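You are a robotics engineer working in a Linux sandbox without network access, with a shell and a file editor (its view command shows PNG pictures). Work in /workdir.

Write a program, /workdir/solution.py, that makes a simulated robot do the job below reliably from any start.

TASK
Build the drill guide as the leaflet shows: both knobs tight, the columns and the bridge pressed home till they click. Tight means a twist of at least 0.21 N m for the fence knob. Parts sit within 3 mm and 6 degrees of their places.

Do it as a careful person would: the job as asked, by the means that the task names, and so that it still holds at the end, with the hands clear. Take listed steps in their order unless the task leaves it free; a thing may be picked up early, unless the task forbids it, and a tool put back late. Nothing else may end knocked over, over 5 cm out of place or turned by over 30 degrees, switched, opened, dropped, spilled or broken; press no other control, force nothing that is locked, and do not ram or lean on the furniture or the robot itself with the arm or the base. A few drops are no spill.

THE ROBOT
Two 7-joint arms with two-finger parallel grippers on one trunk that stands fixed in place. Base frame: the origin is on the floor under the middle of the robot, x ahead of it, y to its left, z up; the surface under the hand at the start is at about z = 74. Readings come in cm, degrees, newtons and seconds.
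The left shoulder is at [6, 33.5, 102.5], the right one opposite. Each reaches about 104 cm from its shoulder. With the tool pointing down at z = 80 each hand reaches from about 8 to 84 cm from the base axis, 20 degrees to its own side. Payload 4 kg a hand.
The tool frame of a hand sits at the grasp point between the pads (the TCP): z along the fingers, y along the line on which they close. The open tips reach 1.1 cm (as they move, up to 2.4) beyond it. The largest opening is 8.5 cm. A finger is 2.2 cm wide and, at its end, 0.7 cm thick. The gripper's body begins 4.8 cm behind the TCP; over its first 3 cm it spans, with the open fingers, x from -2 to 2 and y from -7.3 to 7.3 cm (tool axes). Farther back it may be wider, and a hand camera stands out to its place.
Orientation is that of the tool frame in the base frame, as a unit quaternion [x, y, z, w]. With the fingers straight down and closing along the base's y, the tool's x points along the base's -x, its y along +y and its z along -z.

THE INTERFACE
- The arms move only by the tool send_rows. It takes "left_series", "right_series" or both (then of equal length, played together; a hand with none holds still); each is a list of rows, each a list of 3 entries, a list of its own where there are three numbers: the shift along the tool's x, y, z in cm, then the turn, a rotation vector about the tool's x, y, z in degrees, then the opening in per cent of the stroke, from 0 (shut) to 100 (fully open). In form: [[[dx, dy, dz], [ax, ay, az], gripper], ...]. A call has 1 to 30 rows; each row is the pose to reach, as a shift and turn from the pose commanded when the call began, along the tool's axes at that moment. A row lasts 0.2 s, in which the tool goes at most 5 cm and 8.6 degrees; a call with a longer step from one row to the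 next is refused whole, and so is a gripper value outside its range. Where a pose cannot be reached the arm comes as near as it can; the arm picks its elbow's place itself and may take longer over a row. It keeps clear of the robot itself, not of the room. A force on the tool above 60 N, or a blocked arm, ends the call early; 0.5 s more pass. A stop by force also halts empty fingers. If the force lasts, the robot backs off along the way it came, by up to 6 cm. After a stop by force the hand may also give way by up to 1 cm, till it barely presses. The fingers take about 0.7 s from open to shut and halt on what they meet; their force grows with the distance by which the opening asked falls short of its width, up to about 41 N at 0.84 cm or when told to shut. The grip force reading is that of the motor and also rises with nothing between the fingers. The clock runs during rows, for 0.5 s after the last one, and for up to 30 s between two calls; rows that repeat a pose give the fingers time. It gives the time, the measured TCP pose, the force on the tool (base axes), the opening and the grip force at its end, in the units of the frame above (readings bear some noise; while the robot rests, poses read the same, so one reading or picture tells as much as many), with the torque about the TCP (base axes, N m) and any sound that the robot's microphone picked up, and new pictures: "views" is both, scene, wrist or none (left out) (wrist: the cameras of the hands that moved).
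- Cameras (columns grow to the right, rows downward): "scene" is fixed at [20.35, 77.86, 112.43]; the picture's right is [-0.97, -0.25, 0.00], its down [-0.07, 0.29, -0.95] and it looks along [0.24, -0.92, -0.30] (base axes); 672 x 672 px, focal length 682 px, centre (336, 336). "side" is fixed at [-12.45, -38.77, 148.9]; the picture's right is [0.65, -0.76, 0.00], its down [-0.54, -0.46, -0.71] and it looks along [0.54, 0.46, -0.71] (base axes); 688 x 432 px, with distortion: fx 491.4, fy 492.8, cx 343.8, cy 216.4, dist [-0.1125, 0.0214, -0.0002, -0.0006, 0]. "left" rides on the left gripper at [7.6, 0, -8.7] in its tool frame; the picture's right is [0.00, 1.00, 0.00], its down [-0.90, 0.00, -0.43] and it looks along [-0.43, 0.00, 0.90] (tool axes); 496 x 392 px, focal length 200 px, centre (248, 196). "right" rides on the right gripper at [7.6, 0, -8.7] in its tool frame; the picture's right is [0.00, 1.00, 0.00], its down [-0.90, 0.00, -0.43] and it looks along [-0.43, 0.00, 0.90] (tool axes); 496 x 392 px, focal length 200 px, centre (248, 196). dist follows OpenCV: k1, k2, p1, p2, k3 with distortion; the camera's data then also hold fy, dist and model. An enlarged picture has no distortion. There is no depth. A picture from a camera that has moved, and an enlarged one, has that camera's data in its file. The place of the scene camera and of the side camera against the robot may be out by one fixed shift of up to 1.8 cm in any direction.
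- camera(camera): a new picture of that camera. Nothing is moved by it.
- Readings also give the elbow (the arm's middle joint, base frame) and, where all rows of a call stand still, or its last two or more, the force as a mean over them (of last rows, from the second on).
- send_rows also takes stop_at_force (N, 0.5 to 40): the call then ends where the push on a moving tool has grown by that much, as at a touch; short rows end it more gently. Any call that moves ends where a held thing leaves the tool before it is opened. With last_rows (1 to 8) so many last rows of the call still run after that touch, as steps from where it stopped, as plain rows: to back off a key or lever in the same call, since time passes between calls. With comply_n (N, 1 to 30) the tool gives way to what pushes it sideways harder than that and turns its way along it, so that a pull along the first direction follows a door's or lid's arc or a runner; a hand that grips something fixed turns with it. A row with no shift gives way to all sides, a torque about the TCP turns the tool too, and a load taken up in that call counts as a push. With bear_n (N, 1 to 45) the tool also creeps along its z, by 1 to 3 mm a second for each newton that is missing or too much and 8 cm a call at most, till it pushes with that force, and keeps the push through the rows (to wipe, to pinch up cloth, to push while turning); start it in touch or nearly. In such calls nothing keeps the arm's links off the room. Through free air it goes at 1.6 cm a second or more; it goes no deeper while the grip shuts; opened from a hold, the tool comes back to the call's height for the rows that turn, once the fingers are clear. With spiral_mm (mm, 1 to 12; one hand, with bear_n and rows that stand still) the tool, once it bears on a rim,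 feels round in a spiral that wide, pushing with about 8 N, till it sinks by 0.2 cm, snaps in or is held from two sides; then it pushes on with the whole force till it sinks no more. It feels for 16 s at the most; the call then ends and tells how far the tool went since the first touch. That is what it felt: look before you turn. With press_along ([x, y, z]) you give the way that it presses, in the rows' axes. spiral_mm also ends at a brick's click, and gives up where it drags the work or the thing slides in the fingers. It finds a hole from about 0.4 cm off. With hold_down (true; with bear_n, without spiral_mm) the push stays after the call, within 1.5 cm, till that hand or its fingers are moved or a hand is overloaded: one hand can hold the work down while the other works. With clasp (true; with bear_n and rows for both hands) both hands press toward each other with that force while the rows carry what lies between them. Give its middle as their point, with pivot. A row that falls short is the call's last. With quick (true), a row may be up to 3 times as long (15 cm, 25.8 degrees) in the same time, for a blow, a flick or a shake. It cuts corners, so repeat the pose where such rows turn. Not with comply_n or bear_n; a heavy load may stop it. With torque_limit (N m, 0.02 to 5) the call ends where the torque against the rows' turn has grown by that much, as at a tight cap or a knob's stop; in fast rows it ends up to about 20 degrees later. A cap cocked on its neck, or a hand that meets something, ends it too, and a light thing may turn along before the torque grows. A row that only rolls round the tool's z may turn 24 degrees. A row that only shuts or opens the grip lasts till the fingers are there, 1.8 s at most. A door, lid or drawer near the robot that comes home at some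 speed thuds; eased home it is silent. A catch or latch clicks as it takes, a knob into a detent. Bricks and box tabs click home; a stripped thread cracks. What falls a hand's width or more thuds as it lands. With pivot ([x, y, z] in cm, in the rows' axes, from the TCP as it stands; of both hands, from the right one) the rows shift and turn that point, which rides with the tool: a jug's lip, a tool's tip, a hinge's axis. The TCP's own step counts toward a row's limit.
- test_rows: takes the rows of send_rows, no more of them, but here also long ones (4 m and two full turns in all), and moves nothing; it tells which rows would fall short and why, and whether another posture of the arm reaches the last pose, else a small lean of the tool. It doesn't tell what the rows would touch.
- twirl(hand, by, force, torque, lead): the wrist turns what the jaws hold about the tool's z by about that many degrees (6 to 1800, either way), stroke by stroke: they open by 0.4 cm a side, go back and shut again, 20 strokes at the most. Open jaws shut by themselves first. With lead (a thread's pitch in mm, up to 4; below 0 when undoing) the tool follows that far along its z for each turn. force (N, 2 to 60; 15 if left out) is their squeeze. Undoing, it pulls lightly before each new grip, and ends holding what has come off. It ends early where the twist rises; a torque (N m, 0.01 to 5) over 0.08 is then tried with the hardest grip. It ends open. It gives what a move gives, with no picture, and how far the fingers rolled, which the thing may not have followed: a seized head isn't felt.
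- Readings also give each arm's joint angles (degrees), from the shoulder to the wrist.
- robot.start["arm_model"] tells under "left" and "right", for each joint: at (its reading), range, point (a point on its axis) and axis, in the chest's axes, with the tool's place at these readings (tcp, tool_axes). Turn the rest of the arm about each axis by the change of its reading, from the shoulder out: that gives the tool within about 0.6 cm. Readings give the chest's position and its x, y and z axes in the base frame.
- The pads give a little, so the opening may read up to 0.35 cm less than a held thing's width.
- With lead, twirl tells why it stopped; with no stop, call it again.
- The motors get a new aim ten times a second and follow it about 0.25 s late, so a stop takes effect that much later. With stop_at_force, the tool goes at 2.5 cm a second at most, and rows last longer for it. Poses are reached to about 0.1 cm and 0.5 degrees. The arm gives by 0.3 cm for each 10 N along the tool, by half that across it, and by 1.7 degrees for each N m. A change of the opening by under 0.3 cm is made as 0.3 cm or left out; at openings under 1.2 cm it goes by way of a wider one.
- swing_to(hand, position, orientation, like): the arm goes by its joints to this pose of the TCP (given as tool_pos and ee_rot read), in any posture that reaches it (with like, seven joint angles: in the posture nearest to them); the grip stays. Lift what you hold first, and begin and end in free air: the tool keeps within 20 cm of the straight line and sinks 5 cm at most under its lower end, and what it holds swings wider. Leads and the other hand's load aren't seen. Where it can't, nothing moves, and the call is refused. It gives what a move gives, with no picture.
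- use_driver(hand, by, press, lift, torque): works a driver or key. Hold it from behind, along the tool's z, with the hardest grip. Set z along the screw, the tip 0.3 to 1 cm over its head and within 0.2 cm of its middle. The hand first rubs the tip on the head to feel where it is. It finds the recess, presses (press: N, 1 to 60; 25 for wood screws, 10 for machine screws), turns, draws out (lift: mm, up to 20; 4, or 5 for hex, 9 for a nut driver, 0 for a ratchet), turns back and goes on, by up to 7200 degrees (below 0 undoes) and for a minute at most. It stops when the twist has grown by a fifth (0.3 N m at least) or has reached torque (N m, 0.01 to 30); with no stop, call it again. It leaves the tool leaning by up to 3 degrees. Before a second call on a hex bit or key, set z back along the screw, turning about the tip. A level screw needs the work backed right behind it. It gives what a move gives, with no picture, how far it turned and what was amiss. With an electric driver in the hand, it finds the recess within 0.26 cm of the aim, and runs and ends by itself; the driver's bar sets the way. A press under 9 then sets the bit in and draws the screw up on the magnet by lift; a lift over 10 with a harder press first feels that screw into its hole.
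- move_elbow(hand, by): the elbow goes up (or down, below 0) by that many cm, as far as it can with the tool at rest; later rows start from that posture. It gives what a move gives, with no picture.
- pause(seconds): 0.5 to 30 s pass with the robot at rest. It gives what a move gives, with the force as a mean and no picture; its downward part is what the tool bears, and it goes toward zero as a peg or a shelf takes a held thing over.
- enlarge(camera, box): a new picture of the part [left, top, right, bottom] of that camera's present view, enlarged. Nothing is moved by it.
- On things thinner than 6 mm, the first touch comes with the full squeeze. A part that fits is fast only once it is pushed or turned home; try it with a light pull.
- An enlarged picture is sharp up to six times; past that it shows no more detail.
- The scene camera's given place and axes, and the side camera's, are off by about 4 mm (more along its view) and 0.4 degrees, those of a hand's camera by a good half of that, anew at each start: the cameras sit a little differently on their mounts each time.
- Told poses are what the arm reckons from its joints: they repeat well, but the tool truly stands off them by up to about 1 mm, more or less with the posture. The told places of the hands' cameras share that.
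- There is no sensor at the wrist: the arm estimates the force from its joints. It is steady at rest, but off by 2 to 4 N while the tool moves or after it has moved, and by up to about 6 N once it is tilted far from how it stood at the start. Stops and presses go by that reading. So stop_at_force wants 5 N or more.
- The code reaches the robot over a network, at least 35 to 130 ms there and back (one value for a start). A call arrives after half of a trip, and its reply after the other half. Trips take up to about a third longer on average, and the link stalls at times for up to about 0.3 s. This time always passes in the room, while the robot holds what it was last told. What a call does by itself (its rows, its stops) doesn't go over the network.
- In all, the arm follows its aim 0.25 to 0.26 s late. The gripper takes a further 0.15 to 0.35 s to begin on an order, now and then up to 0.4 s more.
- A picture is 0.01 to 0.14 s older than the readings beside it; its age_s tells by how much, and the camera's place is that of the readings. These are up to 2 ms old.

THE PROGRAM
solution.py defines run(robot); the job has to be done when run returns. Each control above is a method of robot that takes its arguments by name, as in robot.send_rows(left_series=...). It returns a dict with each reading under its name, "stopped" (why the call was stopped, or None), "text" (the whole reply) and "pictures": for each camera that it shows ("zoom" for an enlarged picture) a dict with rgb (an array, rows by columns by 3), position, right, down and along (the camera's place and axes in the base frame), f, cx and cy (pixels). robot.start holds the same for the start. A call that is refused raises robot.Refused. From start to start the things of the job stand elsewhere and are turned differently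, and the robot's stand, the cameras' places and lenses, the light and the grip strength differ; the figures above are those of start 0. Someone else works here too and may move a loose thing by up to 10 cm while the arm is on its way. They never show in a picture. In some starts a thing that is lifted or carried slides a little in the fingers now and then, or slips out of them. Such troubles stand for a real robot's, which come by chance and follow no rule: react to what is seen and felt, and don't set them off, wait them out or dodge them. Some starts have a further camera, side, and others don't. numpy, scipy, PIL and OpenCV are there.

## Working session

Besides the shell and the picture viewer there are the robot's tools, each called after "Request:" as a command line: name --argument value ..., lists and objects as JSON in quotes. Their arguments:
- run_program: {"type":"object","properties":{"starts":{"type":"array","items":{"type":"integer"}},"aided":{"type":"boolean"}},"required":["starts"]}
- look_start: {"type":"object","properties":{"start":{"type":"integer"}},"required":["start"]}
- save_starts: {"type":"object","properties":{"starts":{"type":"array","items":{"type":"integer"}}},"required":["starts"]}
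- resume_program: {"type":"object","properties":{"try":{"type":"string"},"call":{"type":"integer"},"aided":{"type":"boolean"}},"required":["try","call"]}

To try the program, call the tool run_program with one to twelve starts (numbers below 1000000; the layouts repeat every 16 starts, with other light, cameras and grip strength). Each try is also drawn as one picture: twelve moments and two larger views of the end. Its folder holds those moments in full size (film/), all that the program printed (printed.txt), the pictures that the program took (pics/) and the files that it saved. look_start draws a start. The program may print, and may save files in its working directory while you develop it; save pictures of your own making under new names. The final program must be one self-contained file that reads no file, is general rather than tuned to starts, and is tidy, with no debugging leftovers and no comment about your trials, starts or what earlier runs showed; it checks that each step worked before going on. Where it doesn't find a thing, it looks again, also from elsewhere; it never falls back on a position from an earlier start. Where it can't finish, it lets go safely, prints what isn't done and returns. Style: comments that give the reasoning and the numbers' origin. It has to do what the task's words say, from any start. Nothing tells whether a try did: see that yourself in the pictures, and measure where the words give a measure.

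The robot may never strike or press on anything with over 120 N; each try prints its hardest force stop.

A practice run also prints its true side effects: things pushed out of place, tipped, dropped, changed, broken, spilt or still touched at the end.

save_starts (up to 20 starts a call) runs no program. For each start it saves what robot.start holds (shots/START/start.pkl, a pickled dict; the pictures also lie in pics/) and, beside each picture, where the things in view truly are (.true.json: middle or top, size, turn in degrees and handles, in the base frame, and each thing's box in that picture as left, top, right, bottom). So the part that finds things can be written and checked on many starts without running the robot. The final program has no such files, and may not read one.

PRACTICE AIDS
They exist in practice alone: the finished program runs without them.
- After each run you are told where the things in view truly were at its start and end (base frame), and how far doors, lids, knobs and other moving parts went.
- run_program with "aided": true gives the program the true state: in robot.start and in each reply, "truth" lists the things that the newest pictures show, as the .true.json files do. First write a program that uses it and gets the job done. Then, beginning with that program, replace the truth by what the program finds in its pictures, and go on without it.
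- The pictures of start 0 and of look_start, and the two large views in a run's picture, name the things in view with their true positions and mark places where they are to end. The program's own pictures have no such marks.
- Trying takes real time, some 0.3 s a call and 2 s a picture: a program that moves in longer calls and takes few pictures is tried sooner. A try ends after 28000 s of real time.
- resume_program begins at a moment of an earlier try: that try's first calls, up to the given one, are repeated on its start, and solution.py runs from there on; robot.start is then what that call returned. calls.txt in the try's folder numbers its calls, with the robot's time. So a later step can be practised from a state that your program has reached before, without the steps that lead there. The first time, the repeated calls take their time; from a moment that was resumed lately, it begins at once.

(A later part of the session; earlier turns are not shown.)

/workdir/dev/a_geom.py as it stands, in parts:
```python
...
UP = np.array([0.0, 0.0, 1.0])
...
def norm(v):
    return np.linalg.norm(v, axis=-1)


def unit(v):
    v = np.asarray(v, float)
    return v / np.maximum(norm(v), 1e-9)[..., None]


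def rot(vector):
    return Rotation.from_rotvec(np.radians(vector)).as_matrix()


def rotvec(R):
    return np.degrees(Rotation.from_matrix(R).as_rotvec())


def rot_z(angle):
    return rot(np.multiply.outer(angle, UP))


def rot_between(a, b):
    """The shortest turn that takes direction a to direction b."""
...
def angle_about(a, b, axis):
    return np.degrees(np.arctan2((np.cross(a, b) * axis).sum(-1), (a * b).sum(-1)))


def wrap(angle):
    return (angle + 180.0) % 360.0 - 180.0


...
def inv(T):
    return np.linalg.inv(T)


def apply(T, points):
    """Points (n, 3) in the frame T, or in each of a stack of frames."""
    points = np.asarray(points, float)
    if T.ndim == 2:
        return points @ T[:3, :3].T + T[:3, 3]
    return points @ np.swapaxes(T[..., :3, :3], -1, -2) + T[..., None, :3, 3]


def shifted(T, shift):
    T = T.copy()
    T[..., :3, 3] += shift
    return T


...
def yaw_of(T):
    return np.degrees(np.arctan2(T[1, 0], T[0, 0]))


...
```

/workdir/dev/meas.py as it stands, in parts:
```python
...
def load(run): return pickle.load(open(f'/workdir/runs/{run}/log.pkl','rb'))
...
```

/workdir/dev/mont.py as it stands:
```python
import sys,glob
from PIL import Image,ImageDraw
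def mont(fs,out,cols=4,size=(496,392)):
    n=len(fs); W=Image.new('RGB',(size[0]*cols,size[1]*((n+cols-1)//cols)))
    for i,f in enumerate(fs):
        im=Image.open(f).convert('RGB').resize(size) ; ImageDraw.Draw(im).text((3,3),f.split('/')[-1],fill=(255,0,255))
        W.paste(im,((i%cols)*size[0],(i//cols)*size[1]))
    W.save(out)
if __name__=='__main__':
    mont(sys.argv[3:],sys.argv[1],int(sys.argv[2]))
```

View /workdir/runs/012_start13/film.png

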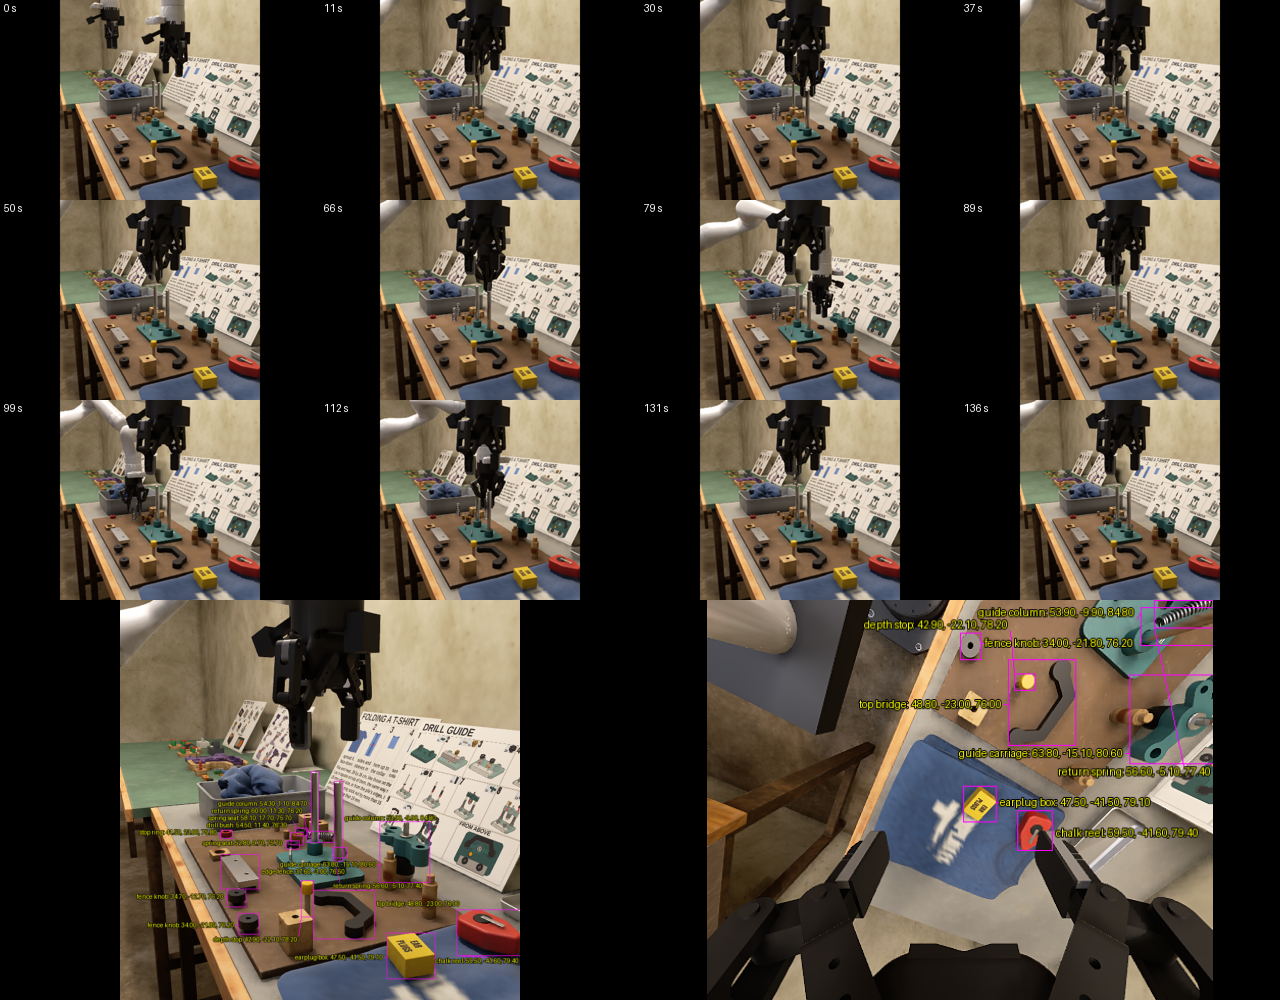

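```bash
cd /workdir/runs/012_start13/pics; python3 /workdir/dev/mont.py /workdir/m1.png 4 005_zoom.png 010_left.png 011_zoom.png 014_zoom.png 069_zoom.png 074_left.png 075_zoom.png 078_zoom.png 087_zoom.png 092_left.png 093_zoom.png 097_zoom.png 046_left.png 065_left.png 106_zoom.png 121_left.png
```

```text
(no output)
```

View /workdir/m1.png

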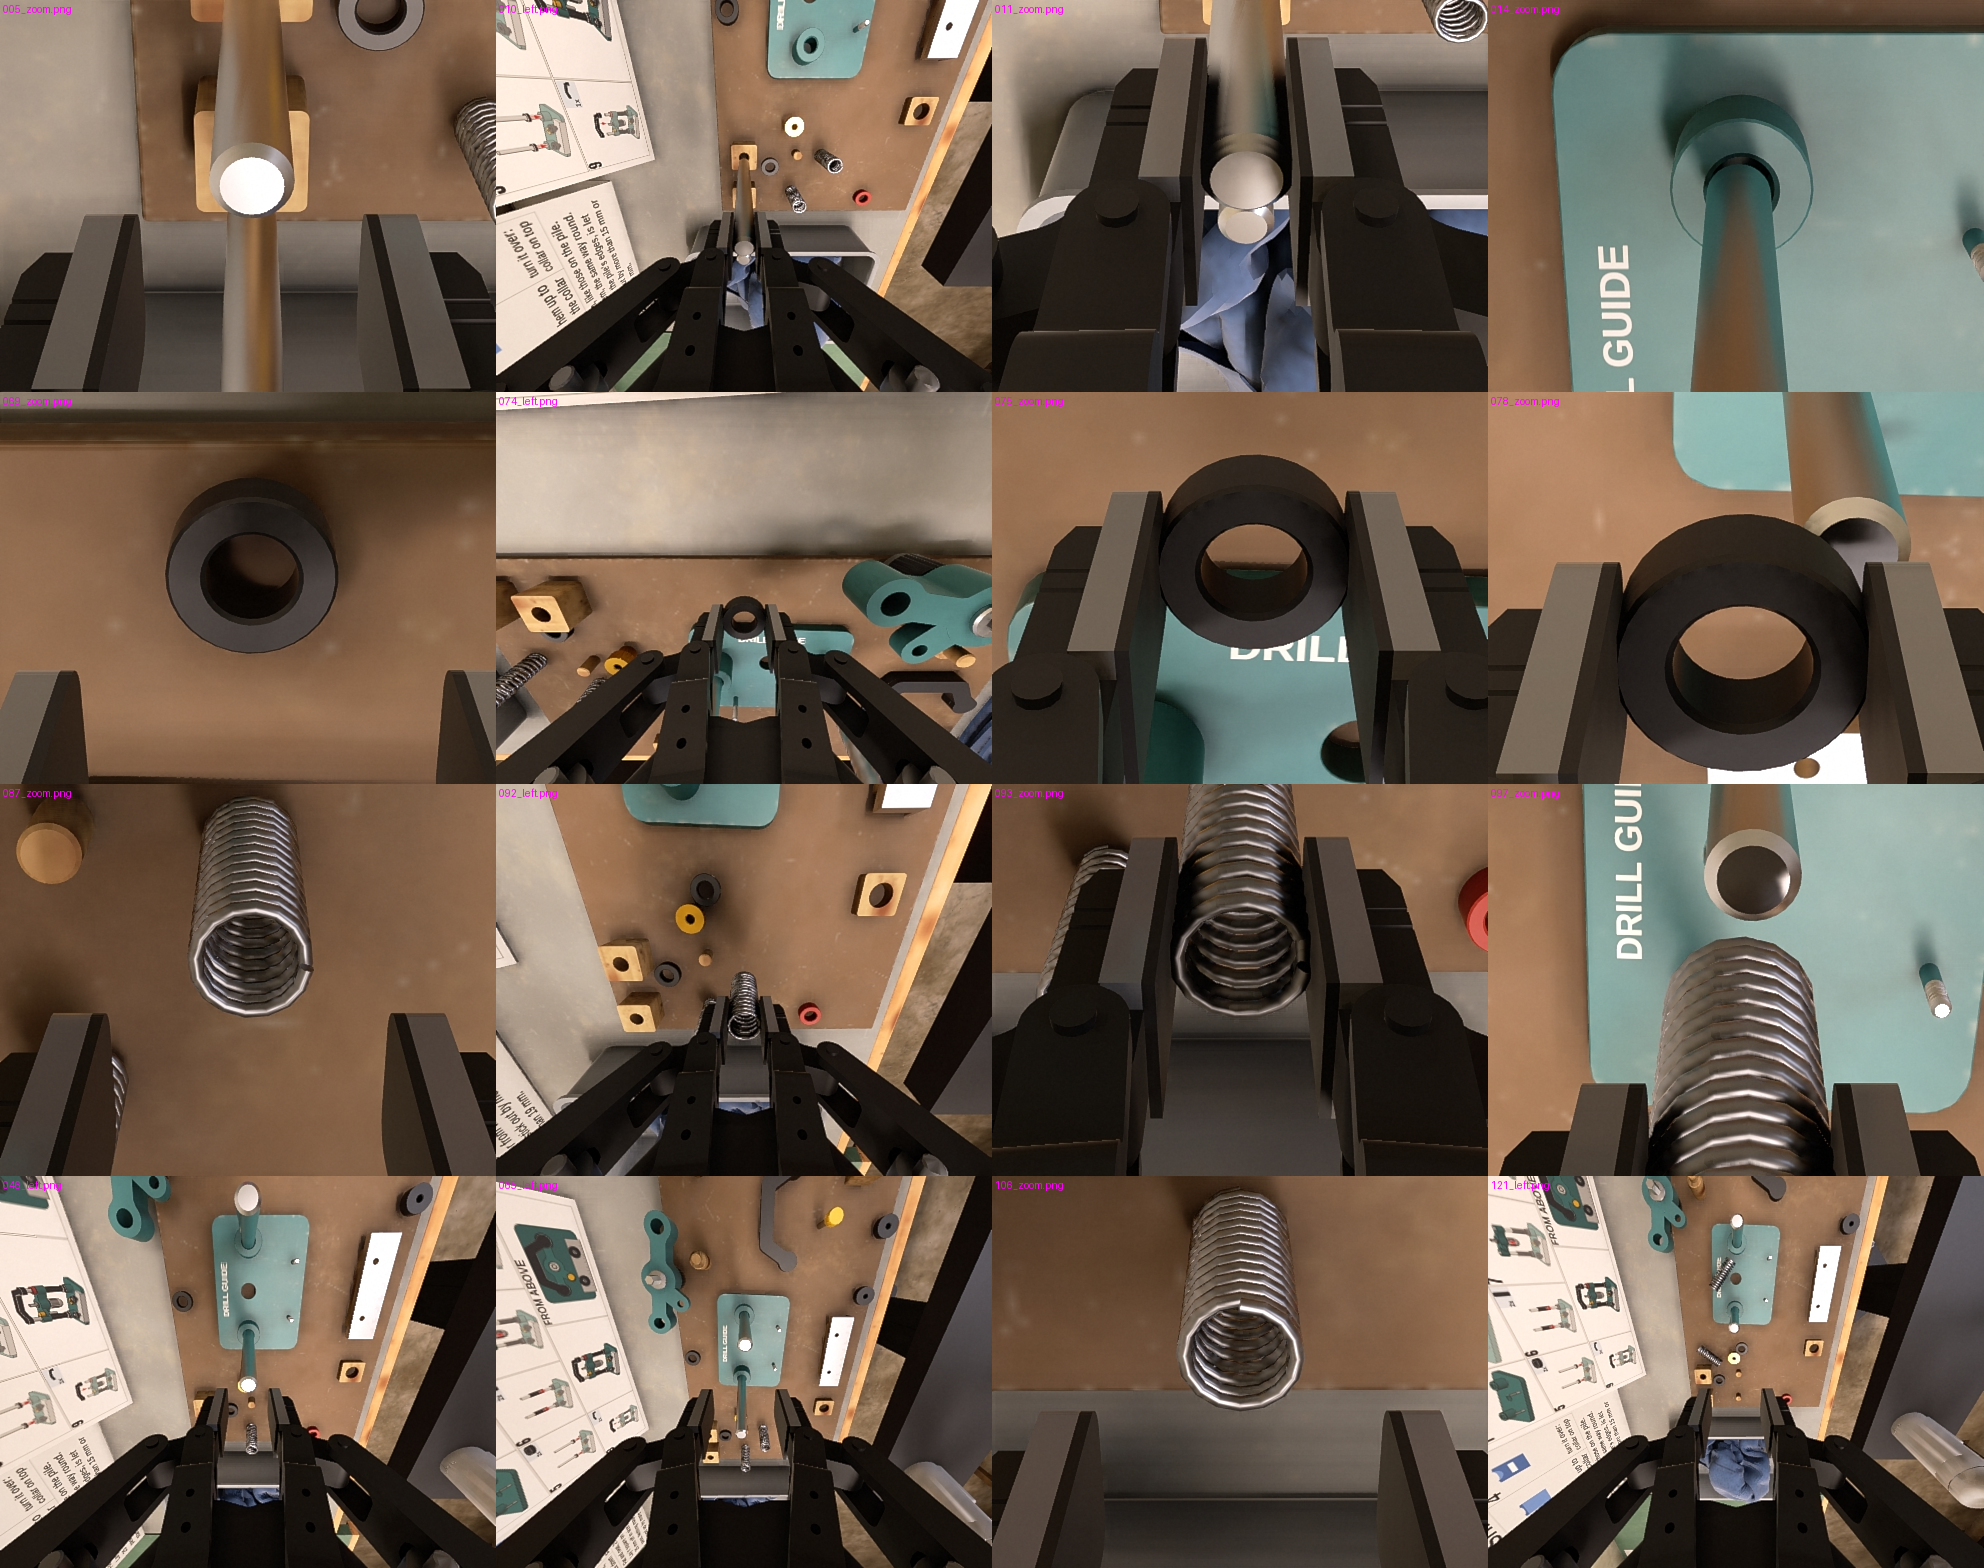

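```bash
cd /workdir
python3 - <<'EOF'
import pickle,numpy as np
d=pickle.load(open('shots/13/start.pkl','rb'))
print([k for k in d])
print(d['arm_model'])
print({k:v for k,v in d['pictures']['left'].items() if k!='rgb'})
for s in range(16):
    d=pickle.load(open(f'shots/{s}/start.pkl','rb'))
    print(s,d['chest position'],np.round(d['chest axes'][0],3),d['left_tool_pos'],d['right_tool_pos'],d['pictures']['left']['f'],d['pictures']['right']['f'],d['left_joint angles'][6],d['right_joint angles'][6])
EOF
grep -h -i -m3 "fall short\|falls short\|out of reach" runs/*/printed.txt | cut -c1-400 | head; ls runs/011_start13; tail -5 runs/011_start13/calls.txt | cut -c1-300
```

```text
['stopped', 'text', 'clock', 'left_tool_pos', 'left_ee_rot', 'left_force', 'left_moment', 'left_gripper_width', 'left_grip_force', 'left_joint angles', 'left_elbow', 'right_tool_pos', 'right_ee_rot', 'right_force', 'right_moment', 'right_gripper_width', 'right_grip_force', 'right_joint angles', 'right_elbow', 'chest position', 'chest axes', 'pictures', 'arm_model']
{'left': {'at': [1.06, 11.05, -23.82, 89.37, 4.49, 80.55, 154.75], 'range': [[-175.0, 175.0], [-126.0, 126.0], [-175.0, 175.0], [2.0, 145.0], [-175.0, 175.0], [-117.0, 117.0], [-175.0, 175.0]], 'point': [[6.0, 33.0, -12.84], [6.01, 33.54, 0.0], [10.05, 34.1, 20.65], [13.82, 33.45, 41.35], [32.15, 24.1, 37.97], [41.6, 19.63, 36.22], [41.58, 19.62, 19.48]], 'axis': [[0.0, 0.0, -1.0], [0.0186, 0.9998, 0.0], [0.1916, -0.0036, 0.9815], [0.4134, 0.9073, -0.0774], [0.8922, -0.4205, -0.1645], [0.4263, 0.9046, -0.0001], [-0.0004, 0.0, -1.0]], 'slides': [False, False, False, False, False, False, False], 'tcp': [41.58, 19.62, 5.27], 'tool_axes': [[-1.0, -0.0002, 0.0004], [-0.0002, 1.0, 0.0], [-0.0004, 0.0, -1.0]]}, 'right': {'at': [-2.65, 32.87,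 -40.81, 77.72, 21.18, 77.05, 141.93], 'range': [[-175.0, 175.0], [-126.0, 126.0], [-175.0, 175.0], [2.0, 145.0], [-175.0, 175.0], [-117.0, 117.0], [-175.0, 175.0]], 'point': [[6.0, -33.0, -12.84], [5.98, -33.54, 0.0], [17.35, -34.7, 17.67], [28.43, -34.73, 35.57], [44.06, -21.65, 31.15], [52.15, -15.24, 28.79], [52.13, -15.18, 12.04]], 'axis': [[0.0, 0.0, 1.0], [0.0462, 0.9989, 0.0], [-0.5421, 0.0251, -0.8399], [-0.5133, 0.7815, 0.3547], [-0.7654, -0.6038, 0.2227], [-0.6189, 0.7855, 0.0026], [0.0005, -0.0028, 1.0]], 'slides': [False, False, False, False, False, False, False], 'tcp': [52.12, -15.14, -2.16], 'tool_axes': [[-1.0, -0.0028, 0.0005], [-0.0028, 1.0, 0.0028], [-0.0005, 0.0028, -1.0]]}}
{'position': array([ 34.03,  19.62, 116.51]), 'right': array([-4.e-04,  1.e+00,  0.e+00]), 'down': array([9.024e-01, 3.000e-04, 4.308e-01]), 'along': array([ 4.308e-01,  3.000e-04, -9.024e-01]), 'f': 200.2, 'cx': 248.0, 'cy': 196.0, 'age_s': 0.043}
0 [-0.0, -0.01, 102.49] [1. 0. 0.] [48.61, 24.35, 103.81] [49.82, -21.92, 102.13] 200.2 200.2 161.7 139.8
1 [0.01, 0.01, 102.45] [1. 0. 0.] [47.57, 26.23, 106.69] [45.08, -8.88, 103.37] 200.2 200.2 164.3 138.1
2 [-0.0, -0.01, 102.47] [1. 0. 0.] [47.63, 26.14, 104.81] [50.22, -20.62, 105.54] 200.2 200.2 126.1 145.8
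3 [-0.01, 0.0, 102.46] [1. 0. 0.] [46.56, 27.97, 103.15] [44.0, -13.38, 109.66] 200.2 200.2 146.8 143.7
4 [0.01, 0.01, 102.48] [1. 0. 0.] [43.19, 33.03, 108.76] [44.93, -9.75, 104.58] 200.2 200.2 135.9 138.9
5 [-0.02, 0.01, 102.49] [1. 0. 0.] [50.44, 20.26, 104.78] [43.57, -14.73, 108.51] 200.2 200.2 150.5 142.5
6 [-0.0, 0.0, 102.48] [1. 0. 0.] [45.4, 29.93, 108.9] [45.01, -9.64, 104.74] 200.2 200.2 158.0 138.3
7 [-0.01, -0.02, 102.47] [1. 0. 0.] [47.96, 25.63, 105.1] [41.59, -19.68, 109.82] 200.2 200.2 125.8 137.8
8 [0.01, -0.01, 102.49] [1. 0. 0.] [46.55, 28.02, 105.24] [42.5, -17.7, 108.04] 200.2 200.2 164.4 145.0
9 [0.01, 0.01, 102.48] [1. 0. 0.] [54.88, 34.75, 100.11] [45.09, -8.92, 102.93] 200.2 200.2 -156.4 139.0
10 [0.01, 0.0, 102.47] [1. 0. 0.] [45.32, 42.38, 109.03] [37.53, -2.62, 105.06] 200.2 200.2 -160.0 134.8
11 [-0.01, 0.01, 102.48] [1. 0. 0.] [44.32, 12.25, 107.07] [51.66, -35.55, 100.62] 200.2 200.2 138.0 -155.9
12 [0.01, -0.0, 102.47] [1. 0. 0.] [50.12, 20.97, 105.57] [49.26, -22.98, 102.99] 200.2 200.2 147.1 146.1
13 [-0.0, -0.01, 102.48] [1. 0. 0.] [41.59, 19.62, 107.74] [52.13, -15.13, 100.34] 200.2 200.2 154.8 141.9
14 [-0.0, -0.01, 102.47] [1. 0. 0.] [43.65, 32.27, 106.11] [37.52, -2.42, 105.05] 200.2 200.2 164.6 134.5
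15 [0.01, -0.01, 102.48] [1. 0. 0.] [41.81, 19.0, 108.07] [47.93, -25.59, 104.79] 200.2 200.2 154.2 147.9
8.0 r [54.33, 2.66, 96.2] F [2.9, -0.6, -0.6] M [0.23, 0.29, 0.01] w 8.53 0.2 err [ 1.83 -1.94 -0.1 ] [ -0.1   0.1 -22.4] right hand out of reach, approached as far as the arm can: row 11 (row 11: joint 6, 7 at its end (1 is at the shoulder); short by 1.0 cm and 8.0 degrees)
28.6 r [33.59, -8.92, 91.83] F [2.0, 0.5, -1.3] M [0.1, 0.22, 0.05] w 8.53 0.0 err [ 0.31 11.83  0.33] [-11.1  19.9 -49.9] right hand out of reach, approached as far as the arm can: row 9 (row 9: joint 4 at its end (1 is at the shoulder); short by 0.5 cm and 2.0 degrees)
19.0 r [23, 62, -19, 16, 1, 117, -64] [55.89, -0.61, 100.7] F [1.6, -0.2, -0.3] M [0.18, 0.19, -0.09] w 8.53 0.1 err [-1.68  2.39 -0.28] [ -7.6  -7.9 -28.2] right hand out of reach, approached as far as the arm can: row 10 (row 10: joint 6 at its end (1 is at the shoulder); short by 0.3 cm and 3.0 degrees)
26.3 r [48, 60, -2, 23, 23, 117, 36] [50.35, 3.32, 99.65] F [0.5, 0.9, 2.0] M [0.07, -0.11, -0.03] w 8.53 0.0 err [-2.15 -0.82 -0.8 ] [ 5.9 -5.6 -8.7] right hand out of reach, approached as far as the arm can: row 15 (row 15: joint 6 at its end (1 is at the shoulder); short by 1.0 cm and 5.0 degrees)
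53.8 l [33, 63, 8, 5, -21, 118, -89] [55.11, -7.24, 102.45] F [-0.9, 0.9, 0.9] M [0.14, -0.43, 0.02] w 8.53 0.0 err [-3.46 -4.24 -0.26] [ 13.1 -13.3  49.2] left hand out of reach, approached as far as the arm can: row 7 (row 7: joint 6 at its end (1 is at the shoulder); short by 0.6 cm and 6.0 degrees)
calls.txt
film
film.png
pics
printed.txt
solution.py
85 268.4 s camera
86 269.8 s send_rows
87 271.2 s send_rows
88 272.4 s send_rows
89 273.9 s send_rows
```

```bash
cd /workdir; cat > dev/e_arm.py <<'EOF'


# ---------------------------------------------------------------------------
# The arms
# ---------------------------------------------------------------------------

DOWN = np.diag([-1.0, 1.0, -1.0])  # the tool pointing down and closing along y
# The hand camera in the tool's frame, as the robot's description gives it (columns: right, down, along).
CAMERA = pose([7.6, 0, -8.7], np.array([[0, 1, 0], [-0.902, 0, -0.4314], [-0.4314, 0, 0.902]]).T)
FOCAL, PICTURE = 200.0, np.array([496, 392])
STROKE = 8.5
UPPER_ARM, FOREARM, WRIST = 42.1, 31.45, 30.95  # from the joints' points in robot.start["arm_model"]


class Trouble(Exception):
    """A step did not go as planned; the text says what was seen or felt."""


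def aimed(lean, spin):
    """The tool's rotation when it is spun about its axis and then leant (a level rotation vector)."""
    return rot(lean) @ rot_z(spin) @ DOWN


def lean_and_spin(R):
    leant = rot_between(-UP, R[:, 2])
    return rotvec(leant), yaw_of(leant.T @ R @ DOWN)


def leg(a, b, winding=0, step=3.5, turn=8.0):
    """Poses after a up to b, a row apart, with `winding` extra turns about the tool's axis."""
    (lean_a, spin_a), (lean_b, spin_b) = lean_and_spin(a[:3, :3]), lean_and_spin(b[:3, :3])
    spin = wrap(spin_b - spin_a) + 360 * winding
    shift = b[:3, 3] - a[:3, 3]
    count = int(max(norm(shift) / step, np.hypot(spin, norm(lean_b - lean_a)) / turn)) + 1
    while True:
        part = np.arange(count + 1)[:, None] / count
        turns = aimed(lean_a + part * (lean_b - lean_a), spin_a + part[:, 0] * spin)
        if norm(rotvec(np.swapaxes(turns[:-1], 1, 2) @ turns[1:])).max() <= turn:
            return list(pose(a[:3, 3] + part * shift, turns)[1:])
        count += 1


class Hand:
    """One arm with its gripper and camera. `rig.reading` holds the robot's latest reply."""

    def __init__(self, rig, name):
        self.rig, self.name, self.side = rig, name, 1 if name == "left" else -1
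        model = rig.reading["arm_model"][name]
        self.shoulder = np.add(rig.reading["chest position"], np.array(model["point"][1]) @ rig.reading["chest axes"])
        self.aim = self.pose()  # the pose last commanded, from which the next rows count
        self.opening = STROKE
        self.mount = np.eye(4)

    def read(self, what):
        return np.array(self.rig.reading[f"{self.name}_{what}"], float)

    def pose(self):
        return pose(self.read("tool_pos"), Rotation.from_quat(self.read("ee_rot")).as_matrix())

    def width(self):
        return float(self.read("gripper_width"))

    # -- what the arm can reach

    def elbow_circle(self, tools):
        """The wrist, and the centre and two radii (up, outward) of the circle on which the elbow lies."""
        wrist = tools[..., :3, 3] - WRIST * tools[..., :3, 2]
        reach, way = norm(wrist - self.shoulder)[..., None], unit(wrist - self.shoulder)
        along = (UPPER_ARM ** 2 - FOREARM ** 2 + reach ** 2) / (2 * reach)
        radius = np.sqrt(np.maximum(UPPER_ARM ** 2 - along ** 2, 1e-3))
        return (wrist, self.shoulder + along * way,
                radius * unit(UP - way * way[..., 2:]), radius * unit(np.cross(UP, way)) * self.side)

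    def swivel(self):
        """How far the elbow now stands outward from its highest place."""
        _, centre, up, out = self.elbow_circle(self.pose())
        arm = self.read("elbow") - centre
        return np.degrees(np.arctan2(arm @ out, arm @ up))

    def joints(self, tools, swivel):
        """Joints 4 to 7 (elbow and wrist), the ones that come to their ends over a table."""
        wrist, centre, up, out = self.elbow_circle(tools)
        elbow = centre + up * np.cos(np.radians(swivel)) + out * np.sin(np.radians(swivel))
        upper, fore, z = unit(elbow - self.shoulder), unit(wrist - elbow), tools[..., :3, 2]
        hinge, knuckle = unit(np.cross(upper, fore)), unit(np.cross(fore, z))
        return (angle_about(upper, fore, hinge), angle_about(hinge, knuckle, fore) * self.side,
                angle_about(fore, z, knuckle), angle_about(knuckle, -tools[..., :3, 1], z) * self.side)

    def leeway(self, tools):
        """Degrees to spare at the tightest joint. The arm picks its own elbow, so two places are tried."""
        spare = np.inf
        for swivel in (5, 30):
            j4, j5, j6, j7 = self.joints(tools, swivel)
            # The ends are 145, 175, 117 and 175; a stretched elbow or wrist is singular.
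            spare = np.minimum.reduce([spare + 0 * j4, 140 - j4, j4 - 18, 160 - abs(j5), 113 - j6, j6 - 12, 160 - abs(j7)])
        return spare

    def turning_leg(self, a, b):
        """A leg from a to b that winds the way which keeps the last joint off its ends."""
        def roll(path):
            j7 = self.joints(np.array([self.pose(), a] + path), self.swivel())[3]
            j7[0] = self.read("joint angles")[6]
            return np.abs(np.unwrap(j7, period=360)[2:][-3:]).max()
        return min((leg(a, b, winding) for winding in (0, -1, 1)), key=roll)

    # -- moving

    def play(self, poses, openings=None, **options):
        """Sends poses as rows. Tells whether they all ran."""
        openings = [self.opening] * len(poses) if openings is None else openings
        for first in range(0, len(poses), 30):
            steps = inv(self.aim) @ np.array(poses[first:first + 30])
            rows = [[T[:3, 3].tolist(), rotvec(T[:3, :3]).tolist(), float(np.clip(100 * w / STROKE, 0, 100))]
                    for T, w in zip(steps, openings[first:])]
            reply = self.rig.call("send_rows", **{f"{self.name}_series": rows}, **options)
            self.aim, self.opening = poses[first + len(rows) - 1], openings[first + len(rows) - 1]
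            cut = bool(reply["stopped"]) or "out of reach" in reply["text"]
            if cut or "bear_n" in options:
                self.aim = self.pose()
            if cut:
                return False
        return True

    def fly(self, poses, opening=None):
        """Plays poses through free air and makes sure that the tool got there."""
        self.opening = self.opening if opening is None else opening
        if not self.play(poses + poses[-1:]):
            raise Trouble(f"the {self.name} hand stopped on its way ({self.rig.reading['stopped'] or 'out of reach'})")
        # After a press the robot's own aim differs from ours; in free air the tool's pose shows it.
        if not near(self.pose(), self.aim, 0.25, 1.2):
            self.aim = self.pose()
            self.play(leg(self.aim, poses[-1]) + poses[-1:])

    def jaws(self, opening):
        self.play([self.aim], [opening])

    # -- looking

    def view(self, picture):
        return View(picture, self.mount, [(fingers(self.width()), self.pose())], self)

    def snap(self, box):
        return self.view(self.rig.call("enlarge", camera=self.name, box=[int(v) for v in box])["pictures"]["zoom"])

    def look(self, points):
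        """A picture enlarged on the given points."""
        q = apply(inv(self.pose() @ CAMERA @ self.mount), points)
        pixels = np.clip(PICTURE / 2 + FOCAL * q[:, :2] / np.maximum(q[:, 2:], 1), 0, PICTURE)
        low, high = pixels.min(0), pixels.max(0)
        size = PICTURE * np.clip(((high - low) / PICTURE).max(), 1 / 6, 1)  # no more detail past six times
        corner = np.clip((low + high - size) / 2, 0, PICTURE - size)
        return self.snap(np.append(corner, corner + size))


def viewpoint(eye, target, spin):
    """The tool's pose that has the camera at `eye` and the target in the part clear of the fingers."""
    R = aimed(rotvec(rot_between(-UP, unit(target - eye))), spin)
    return pose(eye - R @ CAMERA[:3, 3], R)
EOF
cat > dev/p_survey.py <<'EOF'
import pickle,time
def near(a,b,cm,deg): return norm(a[:3,3]-b[:3,3])<cm and norm(rotvec(a[:3,:3].T@b[:3,:3]))<deg
def fingers(w): return None
def View(picture,mount,screens,hand): 
    r=hand.rig; r.log.append(dict(pic=picture,hand=hand.name,tool=hand.pose(),w=hand.width(),tag=r.tag)); return None
class Rig:
    def __init__(s,robot): s.robot=robot; s.reading=dict(robot.start); s.log=[]; s.truth={}; s.note(robot.start); s.tag=''
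    def note(s,r):
        for t in r.get('truth') or []: s.truth[(t['name'],tuple(np.round(t.get('centre',[0]))))]=t
    def call(s,name,**k):
        r=getattr(s.robot,name)(**k); s.note(r); s.reading.update(r)
        extra=[l for l in r['text'].split('\n') if not l.startswith(('left_','right_','clock','chest'))]
        if name=='send_rows':
            h='left' if 'left_series' in k else 'right'
            print('%.1f'%r['clock'],h,[int(a) for a in r[h+'_joint angles']],r[h+'_tool_pos'],*extra)
        return r
def run(robot):
    t0=time.time()
    rig=Rig(robot); H={n:Hand(rig,n) for n in('left','right')}
    B=[np.array(t['centre']) for t in rig.truth.values() if t['name']=='guide base'][0]; B[2]=75.2
    for n in H: rig.tag='start'; H[n].view(robot.start['pictures'][n])
    def go(h,T):
        print('   leeway',h.leeway(T),'swivel',h.swivel(),np.round(h.joints(T,h.swivel())))
        try: h.fly(h.turning_leg(h.aim,T))
        except Trouble as e: print(e)
    def park(h): go(h,pose([36,h.side*42,104],aimed([0,0,0],h.side*110)))
    a,b=sorted(H.values(),key=lambda h:abs(h.pose()[1,3]-B[1]))
    park(b)
    for h in(a,b):
        s=h.side
        for eye,aim,spin in [((-15,14*s,33),(-2,17*s,0),90),((12,10*s,31),(8,14*s,0),180),((-3,30*s,33),(0,16*s,0),265)]:
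            T=viewpoint(B+eye,B+aim,spin*s)
            eye=B+eye
            while h.leeway(T)<0 and eye[0]>15: eye=eye-[2,0,0]; T=viewpoint(eye,B+aim,spin*s)
            go(h,T); rig.tag='survey'
            h.snap([0,0,256,232]); h.snap([240,0,496,232])
            rig.tag='base'; h.look(B+np.array([[x,y,z] for x in(-7,7) for y in(-9.5,9.5) for z in (0,3)]))
        for eye,spin in [((-9,5*s,20),200),((-5,-4*s,21),60)]:
            go(h,viewpoint(B+eye,B+[0,0,1],spin*s)); rig.tag='close'
            h.look(B+np.array([[x,y,z] for x in(-7,7) for y in(-9.5,9.5) for z in (0,3)]))
        if h is a:
            h.fly(leg(h.aim,shifted(h.aim,[0,0,10]))); park(h)
    print(robot.test_rows(left_series=[[[0,0,-5],[0,0,0],100],[[0,0,-60],[0,0,80],100],[[0,0,-5],[0,0,170],100]]))
    print(robot.test_rows(left_series=[[[0,0,-5],[0,0,0],100],[[0,0,-5],[0,0,10],100]]))
    pickle.dump(dict(log=rig.log,truth=list(rig.truth.values()),start={k:v for k,v in robot.start.items()}),open('log.pkl','wb'))
    print('T',t0,time.time())
EOF
cat dev/a_geom.py dev/e_arm.py dev/p_survey.py > solution.py
```

```text
(no output)
```

Request:
run_program --starts '[19,21,25]' --aided true

```text
start 19: the program crashed; ended at 0 s after 0 calls; force stops 0; side effects: none; picture: runs/013_start19/film.png
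truly, at the start (base frame, cm): drill bush middle [36.0, 22.0, 76.3], turned -150.0 degrees; edge fence middle [32.6, -3.0, 76.5], turned -90.0 degrees; spring seat middle [61.0, 1.3, 75.4], turned -51.0 degrees; return spring middle [45.1, 23.9, 78.2], turned 47.0 degrees; spring seat middle [57.2, 11.3, 75.7], turned -172.0 degrees; return spring middle [48.5, 15.5, 78.2], turned -90.0 degrees; guide carriage middle [72.4, -17.2, 75.9], turned 102.0 degrees; depth stop middle [35.8, -20.0, 78.2], turned -125.0 degrees; stop ring middle [27.9, 18.1, 75.8], turned -76.0 degrees; fence knob middle [32.5, -12.7, 76.2], turned 72.0 degrees; guide column middle [56.5, 22.0, 83.5], turned 90.0 degrees; fence knob middle [30.1, -21.4, 76.2], turned 63.0 degrees; guide column middle [56.5, 15.5, 83.5], turned 90.0 degrees; top bridge middle [48.1, -23.4, 76.0], turned 109.0 degrees; blue work t-shirt middle [49.9, 40.7, 79.0], its own corners (two of the hem, then the upper outer ends) [[45.6, 30.8, 74.6], [47.4, 34.0, 74.5], [53.9, 31.0, 77.4], [52.4, 31.0, 74.8]], the middle of its top edge [52.0, 46.6, 82.2], 12% lying open; grey laundry tub middle [50.5, 41.0, 78.2], turned -90.0 degrees
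truly, at the end (base frame, cm): drill bush middle [36.0, 22.0, 76.3], turned -150.0 degrees; edge fence middle [32.6, -3.0, 76.5], turned -90.0 degrees; spring seat middle [61.0, 1.3, 75.4], turned -51.0 degrees; return spring middle [45.1, 23.9, 78.2], turned 47.0 degrees; spring seat middle [57.2, 11.3, 75.7], turned -172.0 degrees; return spring middle [48.5, 15.5, 78.2], turned -90.0 degrees; guide carriage middle [72.4, -17.2, 75.9], turned 102.0 degrees; depth stop middle [35.8, -20.0, 78.2], turned -125.0 degrees; stop ring middle [27.9, 18.1, 75.8], turned -76.0 degrees; fence knob middle [32.5, -12.7, 76.2], turned 72.0 degrees; guide column middle [56.5, 22.0, 83.5], turned 90.0 degrees; fence knob middle [30.1, -21.4, 76.2], turned 63.0 degrees; guide column middle [56.5, 15.5, 83.5], turned 90.0 degrees; top bridge middle [48.1, -23.4, 76.0], turned 109.0 degrees; blue work t-shirt middle [49.9, 40.7, 79.0], its own corners (two of the hem, then the upper outer ends) [[45.6, 30.8, 74.6], [47.4, 34.0, 74.5], [53.9, 31.0, 77.4], [52.4, 31.0, 74.8]], the middle of its top edge [52.0, 46.6, 82.2], 12% lying open; grey laundry tub middle [50.5, 41.0, 78.2], turned -90.0 degrees
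Traceback (most recent call last):
  File "solution.py", line 397, in run
    B=[np.array(t['centre']) for t in rig.truth.values() if t['name']=='guide base'][0]; B[2]=75.2
      ~~~~~~~~~~~~~~~~~~~~~~~~~~~~~~~~~~~~~~~~~~~~~~~~~~~~~~~~~~~~~~~~~~~~~~~~~~~~~~^^^
IndexError: list index out of range

start 21: the program crashed; ended at 0 s after 0 calls; force stops 0; side effects: none; picture: runs/013_start21/film.png
truly, at the start (base frame, cm): drill bush middle [54.4, 28.4, 75.3], turned 0.0 degrees; edge fence middle [32.6, -3.0, 76.5], turned -90.0 degrees; spring seat middle [58.8, 8.5, 75.7], turned 113.0 degrees; return spring middle [50.8, 20.3, 78.2], turned 16.0 degrees; spring seat middle [37.1, 7.0, 75.7], turned 80.0 degrees; return spring middle [45.9, 18.9, 78.2], turned 140.0 degrees; guide carriage middle [54.1, -23.0, 81.0], turned -90.0 degrees; depth stop middle [28.3, -14.5, 78.2], turned 156.0 degrees; stop ring middle [36.6, 23.1, 75.8], turned -128.0 degrees; fence knob middle [58.7, -10.2, 76.2], turned -14.0 degrees; guide column middle [56.5, 22.0, 83.5], turned 90.0 degrees; fence knob middle [60.2, -2.8, 76.2], turned -47.0 degrees; guide column middle [56.5, 15.5, 83.5], turned 90.0 degrees; top bridge middle [43.8, -23.0, 76.0], turned -90.0 degrees; blue work t-shirt middle [49.9, 40.7, 79.0], its own corners (two of the hem, then the upper outer ends) [[45.6, 30.8, 74.6], [47.4, 34.0, 74.5], [53.9, 31.0, 77.5], [52.4, 31.1, 74.8]], the middle of its top edge [52.0, 46.7, 82.2], 12% lying open; grey laundry tub middle [50.5, 41.0, 78.2], turned -90.0 degrees
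truly, at the end (base frame, cm): drill bush middle [54.4, 28.4, 75.3], turned 0.0 degrees; edge fence middle [32.6, -3.0, 76.5], turned -90.0 degrees; spring seat middle [58.8, 8.5, 75.7], turned 113.0 degrees; return spring middle [50.8, 20.3, 78.2], turned 16.0 degrees; spring seat middle [37.1, 7.0, 75.7], turned 80.0 degrees; return spring middle [45.9, 18.9, 78.2], turned 140.0 degrees; guide carriage middle [54.1, -23.0, 81.0], turned -90.0 degrees; depth stop middle [28.3, -14.5, 78.2], turned 156.0 degrees; stop ring middle [36.6, 23.1, 75.8], turned -128.0 degrees; fence knob middle [58.7, -10.2, 76.2], turned -14.0 degrees; guide column middle [56.5, 22.0, 83.5], turned 90.0 degrees; fence knob middle [60.2, -2.8, 76.2], turned -47.0 degrees; guide column middle [56.5, 15.5, 83.5], turned 90.0 degrees; top bridge middle [43.8, -23.0, 76.0], turned -90.0 degrees; blue work t-shirt middle [49.9, 40.7, 79.0], its own corners (two of the hem, then the upper outer ends) [[45.6, 30.8, 74.6], [47.4, 34.0, 74.5], [53.9, 31.0, 77.5], [52.4, 31.1, 74.8]], the middle of its top edge [52.0, 46.7, 82.2], 12% lying open; grey laundry tub middle [50.5, 41.0, 78.2], turned -90.0 degrees
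Traceback (most recent call last):
  File "solution.py", line 397, in run
    B=[np.array(t['centre']) for t in rig.truth.values() if t['name']=='guide base'][0]; B[2]=75.2
      ~~~~~~~~~~~~~~~~~~~~~~~~~~~~~~~~~~~~~~~~~~~~~~~~~~~~~~~~~~~~~~~~~~~~~~~~~~~~~~^^^
IndexError: list index out of range

start 25: the program ran to its end; ended at 42 s after 37 calls; force stops 0; side effects: none; picture: runs/013_start25/film.png
truly, at the start (base frame, cm): drill bush middle [35.8, 31.1, 75.1], turned -92.0 degrees; edge fence middle [37.6, -3.0, 76.5], turned -90.0 degrees; spring seat middle [45.2, 25.9, 75.7], turned -27.0 degrees; return spring middle [54.2, 19.0, 78.2], turned 11.0 degrees; spring seat middle [41.6, 16.2, 75.7], turned 118.0 degrees; return spring middle [50.0, 21.1, 78.2], turned -179.0 degrees; guide carriage middle [62.9, -24.0, 80.6], turned -5.0 degrees; depth stop middle [63.3, -16.6, 78.2], turned 82.0 degrees; stop ring middle [64.1, 10.5, 75.8], turned -135.0 degrees; fence knob middle [67.1, 6.5, 75.4], turned -80.0 degrees; guide column middle [61.5, 22.0, 83.5], turned 90.0 degrees; fence knob middle [34.9, -26.0, 76.2], turned -96.0 degrees; guide column middle [61.5, 15.5, 83.5], turned 90.0 degrees; top bridge middle [48.8, -23.0, 76.0], turned -90.0 degrees; guide base middle [52.5, -3.0, 77.1], turned -90.0 degrees; guide parts board middle [49.0, -3.0, 78.0], turned -90.0 degrees
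truly, at the end (base frame, cm): drill bush middle [35.8, 31.1, 75.1], turned -92.0 degrees; edge fence middle [37.6, -3.0, 76.5], turned -90.0 degrees; spring seat middle [45.2, 25.9, 75.7], turned -27.0 degrees; return spring middle [54.2, 19.0, 78.2], turned 11.0 degrees; spring seat middle [41.6, 16.2, 75.7], turned 118.0 degrees; return spring middle [50.0, 21.1, 78.2], turned -179.0 degrees; guide carriage middle [62.9, -24.0, 80.6], turned -5.0 degrees; depth stop middle [63.3, -16.6, 78.2], turned 82.0 degrees; stop ring middle [64.1, 10.5, 75.8], turned -135.0 degrees; fence knob middle [67.1, 6.5, 75.4], turned -80.0 degrees; guide column middle [61.5, 22.0, 83.5], turned 90.0 degrees; fence knob middle [34.9, -26.0, 76.2], turned -96.0 degrees; guide column middle [61.5, 15.5, 83.5], turned 90.0 degrees; top bridge middle [48.8, -23.0, 76.0], turned -90.0 degrees; guide base middle [52.5, -3.0, 77.1], turned -90.0 degrees; guide parts board middle [49.0, -3.0, 78.0], turned -90.0 degrees
 -90.0, 'tilt': 0, 'foot_top_z': [75.2, 79.0]}, {'name': 'guide parts board', 'centre': [49.0, -3.0, 78.0], 'size': [58.0, 33.0, 8.0], 'yaw': -90.0, 'tilt': 0, 'foot_top_z': [74.0, 82.0]}], 'pictures': {}}
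{'stopped': None, 'text': 'every row is in reach', 'every row is in reach': '', 'truth': [{'name': 'drill bush', 'centre': [35.8, 31.1, 75.1], 'size': [2.7, 2.6, 2.2], 'yaw': -92.0, 'tilt': 180, 'foot_top_z': [74.0, 76.2]}, {'name': 'edge fence', 'centre': [37.6, -3.0, 76.5], 'size': [13.0, 3.6, 2.2], 'yaw': -90.0, 'tilt': 0, 'foot_top_z': [75.4, 77.6]}, {'name': 'spring seat', 'centre': [45.2, 25.9, 75.7], 'size': [2.8, 2.7, 1.0], 'yaw': -27.0, 'tilt': 0, 'foot_top_z': [75.2, 76.2]}, {'name': 'return spring', 'centre': [54.2, 19.0, 78.2], 'size': [2.1, 2.0, 6.0], 'yaw': 11.0, 'tilt': 0, 'foot_top_z': [75.2, 81.2]}, {'name': 'spring seat', 'centre': [41.6, 16.2, 75.7], 'size': [2.8, 2.7, 1.0], 'yaw': 118.0, 'tilt': 0, 'foot_top_z': [75.2, 76.2]}, {'name': 'return spring', 'centre': [50.0, 21.1, 78.2], 'size': [2.1, 2.0, 6.0], 'yaw': -179.0, 'tilt': 0, 'foot_top_z': [75.2, 81.2]}, {'name': 'guide carriage', 'centre': [62.9, -24.0, 80.6], 'size': [14.0, 5.9, 10.8], 'yaw': -5.0, 'tilt': 0, 'foot_top_z': [75.2, 86.0]}, {'name': 'depth stop', 'centre': [63.3, -16.6, 78.2], 'size': [1.8, 1.8, 6.0], 'yaw': 82.0, 'tilt': 0, 'foot_top_z': [75.2, 81.2]}, {'name': 'stop ring', 'centre': [64.1, 10.5, 75.8], 'size': [2.6, 2.5, 1.2], 'yaw': -135.0, 'tilt': 0, 'foot_top_z': [75.2, 76.4]}, {'name': 'fence knob', 'centre': [67.1, 6.5, 75.4], 'size': [2.9, 2.8, 2.1], 'yaw': -80.0, 'tilt': 90, 'foot_top_z': [73.6, 77.2]}, {'name': 'guide column', 'centre': [61.5, 22.0, 83.5], 'size': [1.4, 1.4, 16.6], 'yaw': 90.0, 'tilt': 0, 'foot_top_z': [75.2, 91.8]}, {'name': 'fence knob', 'centre': [34.9, -26.0, 76.2], 'size': [2.9, 2.8, 2.1], 'yaw': -96.0, 'tilt': 0, 'foot_top_z': [75.2, 77.3]}, {'name': 'guide column', 'centre': [61.5, 15.5, 83.5], 'size': [1.4, 1.4, 16.6], 'yaw': 90.0, 'tilt': 0, 'foot_top_z':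 [75.2, 91.8]}, {'name': 'top bridge', 'centre': [48.8, -23.0, 76.0], 'size': [13.7, 5.6, 1.6], 'yaw': -90.0, 'tilt': 0, 'foot_top_z': [75.2, 76.8]}, {'name': 'guide base', 'centre': [52.5, -3.0, 77.1], 'size': [17.0, 12.0, 3.8], 'yaw': -90.0, 'tilt': 0, 'foot_top_z': [75.2, 79.0]}, {'name': 'guide parts board', 'centre': [49.0, -3.0, 78.0], 'size': [58.0, 33.0, 8.0], 'yaw': -90.0, 'tilt': 0, 'foot_top_z': [74.0, 82.0]}], 'pictures': {}}
T 1798136943.0108514 1798136977.0666075
```

```bash
cd /workdir; ls runs; cut -c1-250 runs/*_start25/printed.txt; tail -qn1 runs/*_start19/printed.txt runs/*_start21/printed.txt
```

```text
002_start13
003_start13
004_start13
005_start13
006_start13
007_start13
008_start13
009_start13
010_start13
011_start13
012_start13
013_start19
013_start21
013_start25
   leeway 34.13013222961939 swivel 8.940669935370435 [106.   6.  73.  77.]
3.6 left [-27, 2, -11, 105, 0, 72, 86] [36.01, 41.93, 103.99] left joints allow a turn about the tool's z of: [90.0, -260.0]
   leeway 18.827667761054897 swivel 27.686665318600586 [121.  44.  60.  25.]
6.7 right [-11, -2, -33, 120, 16, 44, 57] [40.6, -25.33, 100.76] right joints allow a turn about the tool's z of: [230.0, -110.0]
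   leeway 18.149236288762296 swivel -2.2551422126730696 [ 58.   2.  90. -23.]
10.0 right [15, 42, -16, 58, 13, 90, -29] [55.87, -14.01, 98.56] right joints allow a turn about the tool's z of: [160.0, -230.0]
   leeway 44.77188552639983 swivel 13.268761275053746 [ 95. -13.  63. -85.]
13.3 right [-8, 16, -7, 95, -23, 66, -74] [49.43, -22.61, 103.15] right joints allow a turn about the tool's z of: [110.0, -330.0]
   leeway 1.0034899997546347 swivel 2.914985124646097 [ 129.   95.   11. -160.]
16.3 right [61, 25, 19, 129, 7, -1, -73] [40.5, -3.07, 85.14] right joints allow a turn about the tool's z of: [190.0, -330.0]
   leeway 43.791492046255115 swivel -7.6959275407525825 [86. 12. 54. 76.]
20.9 right [22, 39, -27, 86, 39, 62, 55] [53.1, -7.07, 89.98] right joints allow a turn about the tool's z of: [310.0, -130.0]
22.3 right [21, 33, -30, 76, 34, 75, 63] [53.14, -7.02, 100.12] right joints allow a turn about the tool's z of: [310.0, -130.0]
   leeway 33.99281120306148 swivel 18.92227341724387 [106.  14.  74.  68.]
25.5 right [-28, 2, -11, 105, 0, 72, 86] [35.96, -41.97, 104.01] right joints allow a turn about the tool's z of: [260.0, -90.0]
   leeway 23.012207946793296 swivel 0.6417395157728691 [117.  23.  49.  41.]
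27.8 left [-1, 2, -37, 116, 24, 48, 40] [40.55, 19.27, 100.79] left joints allow a turn about the tool's z of: [130.0, -210.0]
   leeway 14.465541430739279 swivel 2.196711025751438 [ 49.   5.  95. -30.]
31.1 left [21, 46, -16, 50, 14, 94, -34] [55.85, 8.0, 98.55] left joints allow a turn about the tool's z of: [230.0, -160.0]
   leeway 45.40964544980713 swivel 14.940229161758637 [ 95. -10.  59. -95.]
34.4 left [0, 16, -6, 95, -22, 62, -82] [49.38, 16.63, 103.08] left joints allow a turn about the tool's z of: [340.0, -100.0]
   leeway 4.762945291833024 swivel 2.8750686601006814 [ 120.   73.   15. -142.]
37.4 left [67, 29, 19, 121, 17, 4, -89] [40.51, -2.93, 85.2] left joints allow a turn about the tool's z of: [320.0, -180.0]
   leeway 39.66822328309338 swivel -8.644129995644274 [77. 11. 60. 73.]
42.0 left [27, 44, -29, 77, 41, 68, 52] [53.07, 0.99, 90.16] left joints allow a turn about the tool's z of: [130.0, -300.0]
{'stopped': None, 'text': 'left hand would fall short: row 2, 3 (row 2: joint 6 at its end (1 is at the shoulder); short by 28.5 cm and 41.0 degrees; another posture of the arm reaches the last pose)', 'left hand would fall short': 'row 2, 3 (row 2: 
{'stopped': None, 'text': 'every row is in reach', 'every row is in reach': '', 'truth': [{'name': 'drill bush', 'centre': [35.8, 31.1, 75.1], 'size': [2.7, 2.6, 2.2], 'yaw': -92.0, 'tilt': 180, 'foot_top_z': [74.0, 76.2]}, {'name': 'edge fence', 'ce
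T 1798136943.0108514 1798136977.0666075
IndexError: list index out of range
IndexError: list index out of range
```

```bash
cd /workdir; python3 - <<'EOF'
s=open('dev/p_survey.py').read()
s=s.replace("B=[np.array(t['centre']) for t in rig.truth.values() if t['name']=='guide base'][0]; B[2]=75.2","B=min((np.array(t['centre']) for t in rig.truth.values() if t['name']=='guide column'),key=lambda c:c[1])-[9,18.5,0]; B[2]=75.2")
s=s.replace("[((-9,5*s,20),200),((-5,-4*s,21),60)]","[((3,3*s,21),220),((-7,-3*s,20),50)]")
s='\n'.join(l for l in s.split('\n') if 'test_rows' not in l)
s=s.replace("print('T',t0,time.time())","print('T',t0,time.time()); open('done.txt','w').write(str(time.time()))")
s=s.replace("print('   leeway'","0 and print('   leeway'").replace("            print('%.1f'","            'out of reach' in r['text'] and print('%.1f'")
open('dev/p_survey.py','w').write(s)
EOF
cat dev/a_geom.py dev/e_arm.py dev/p_survey.py > solution.py
```

```text
(no output)
```

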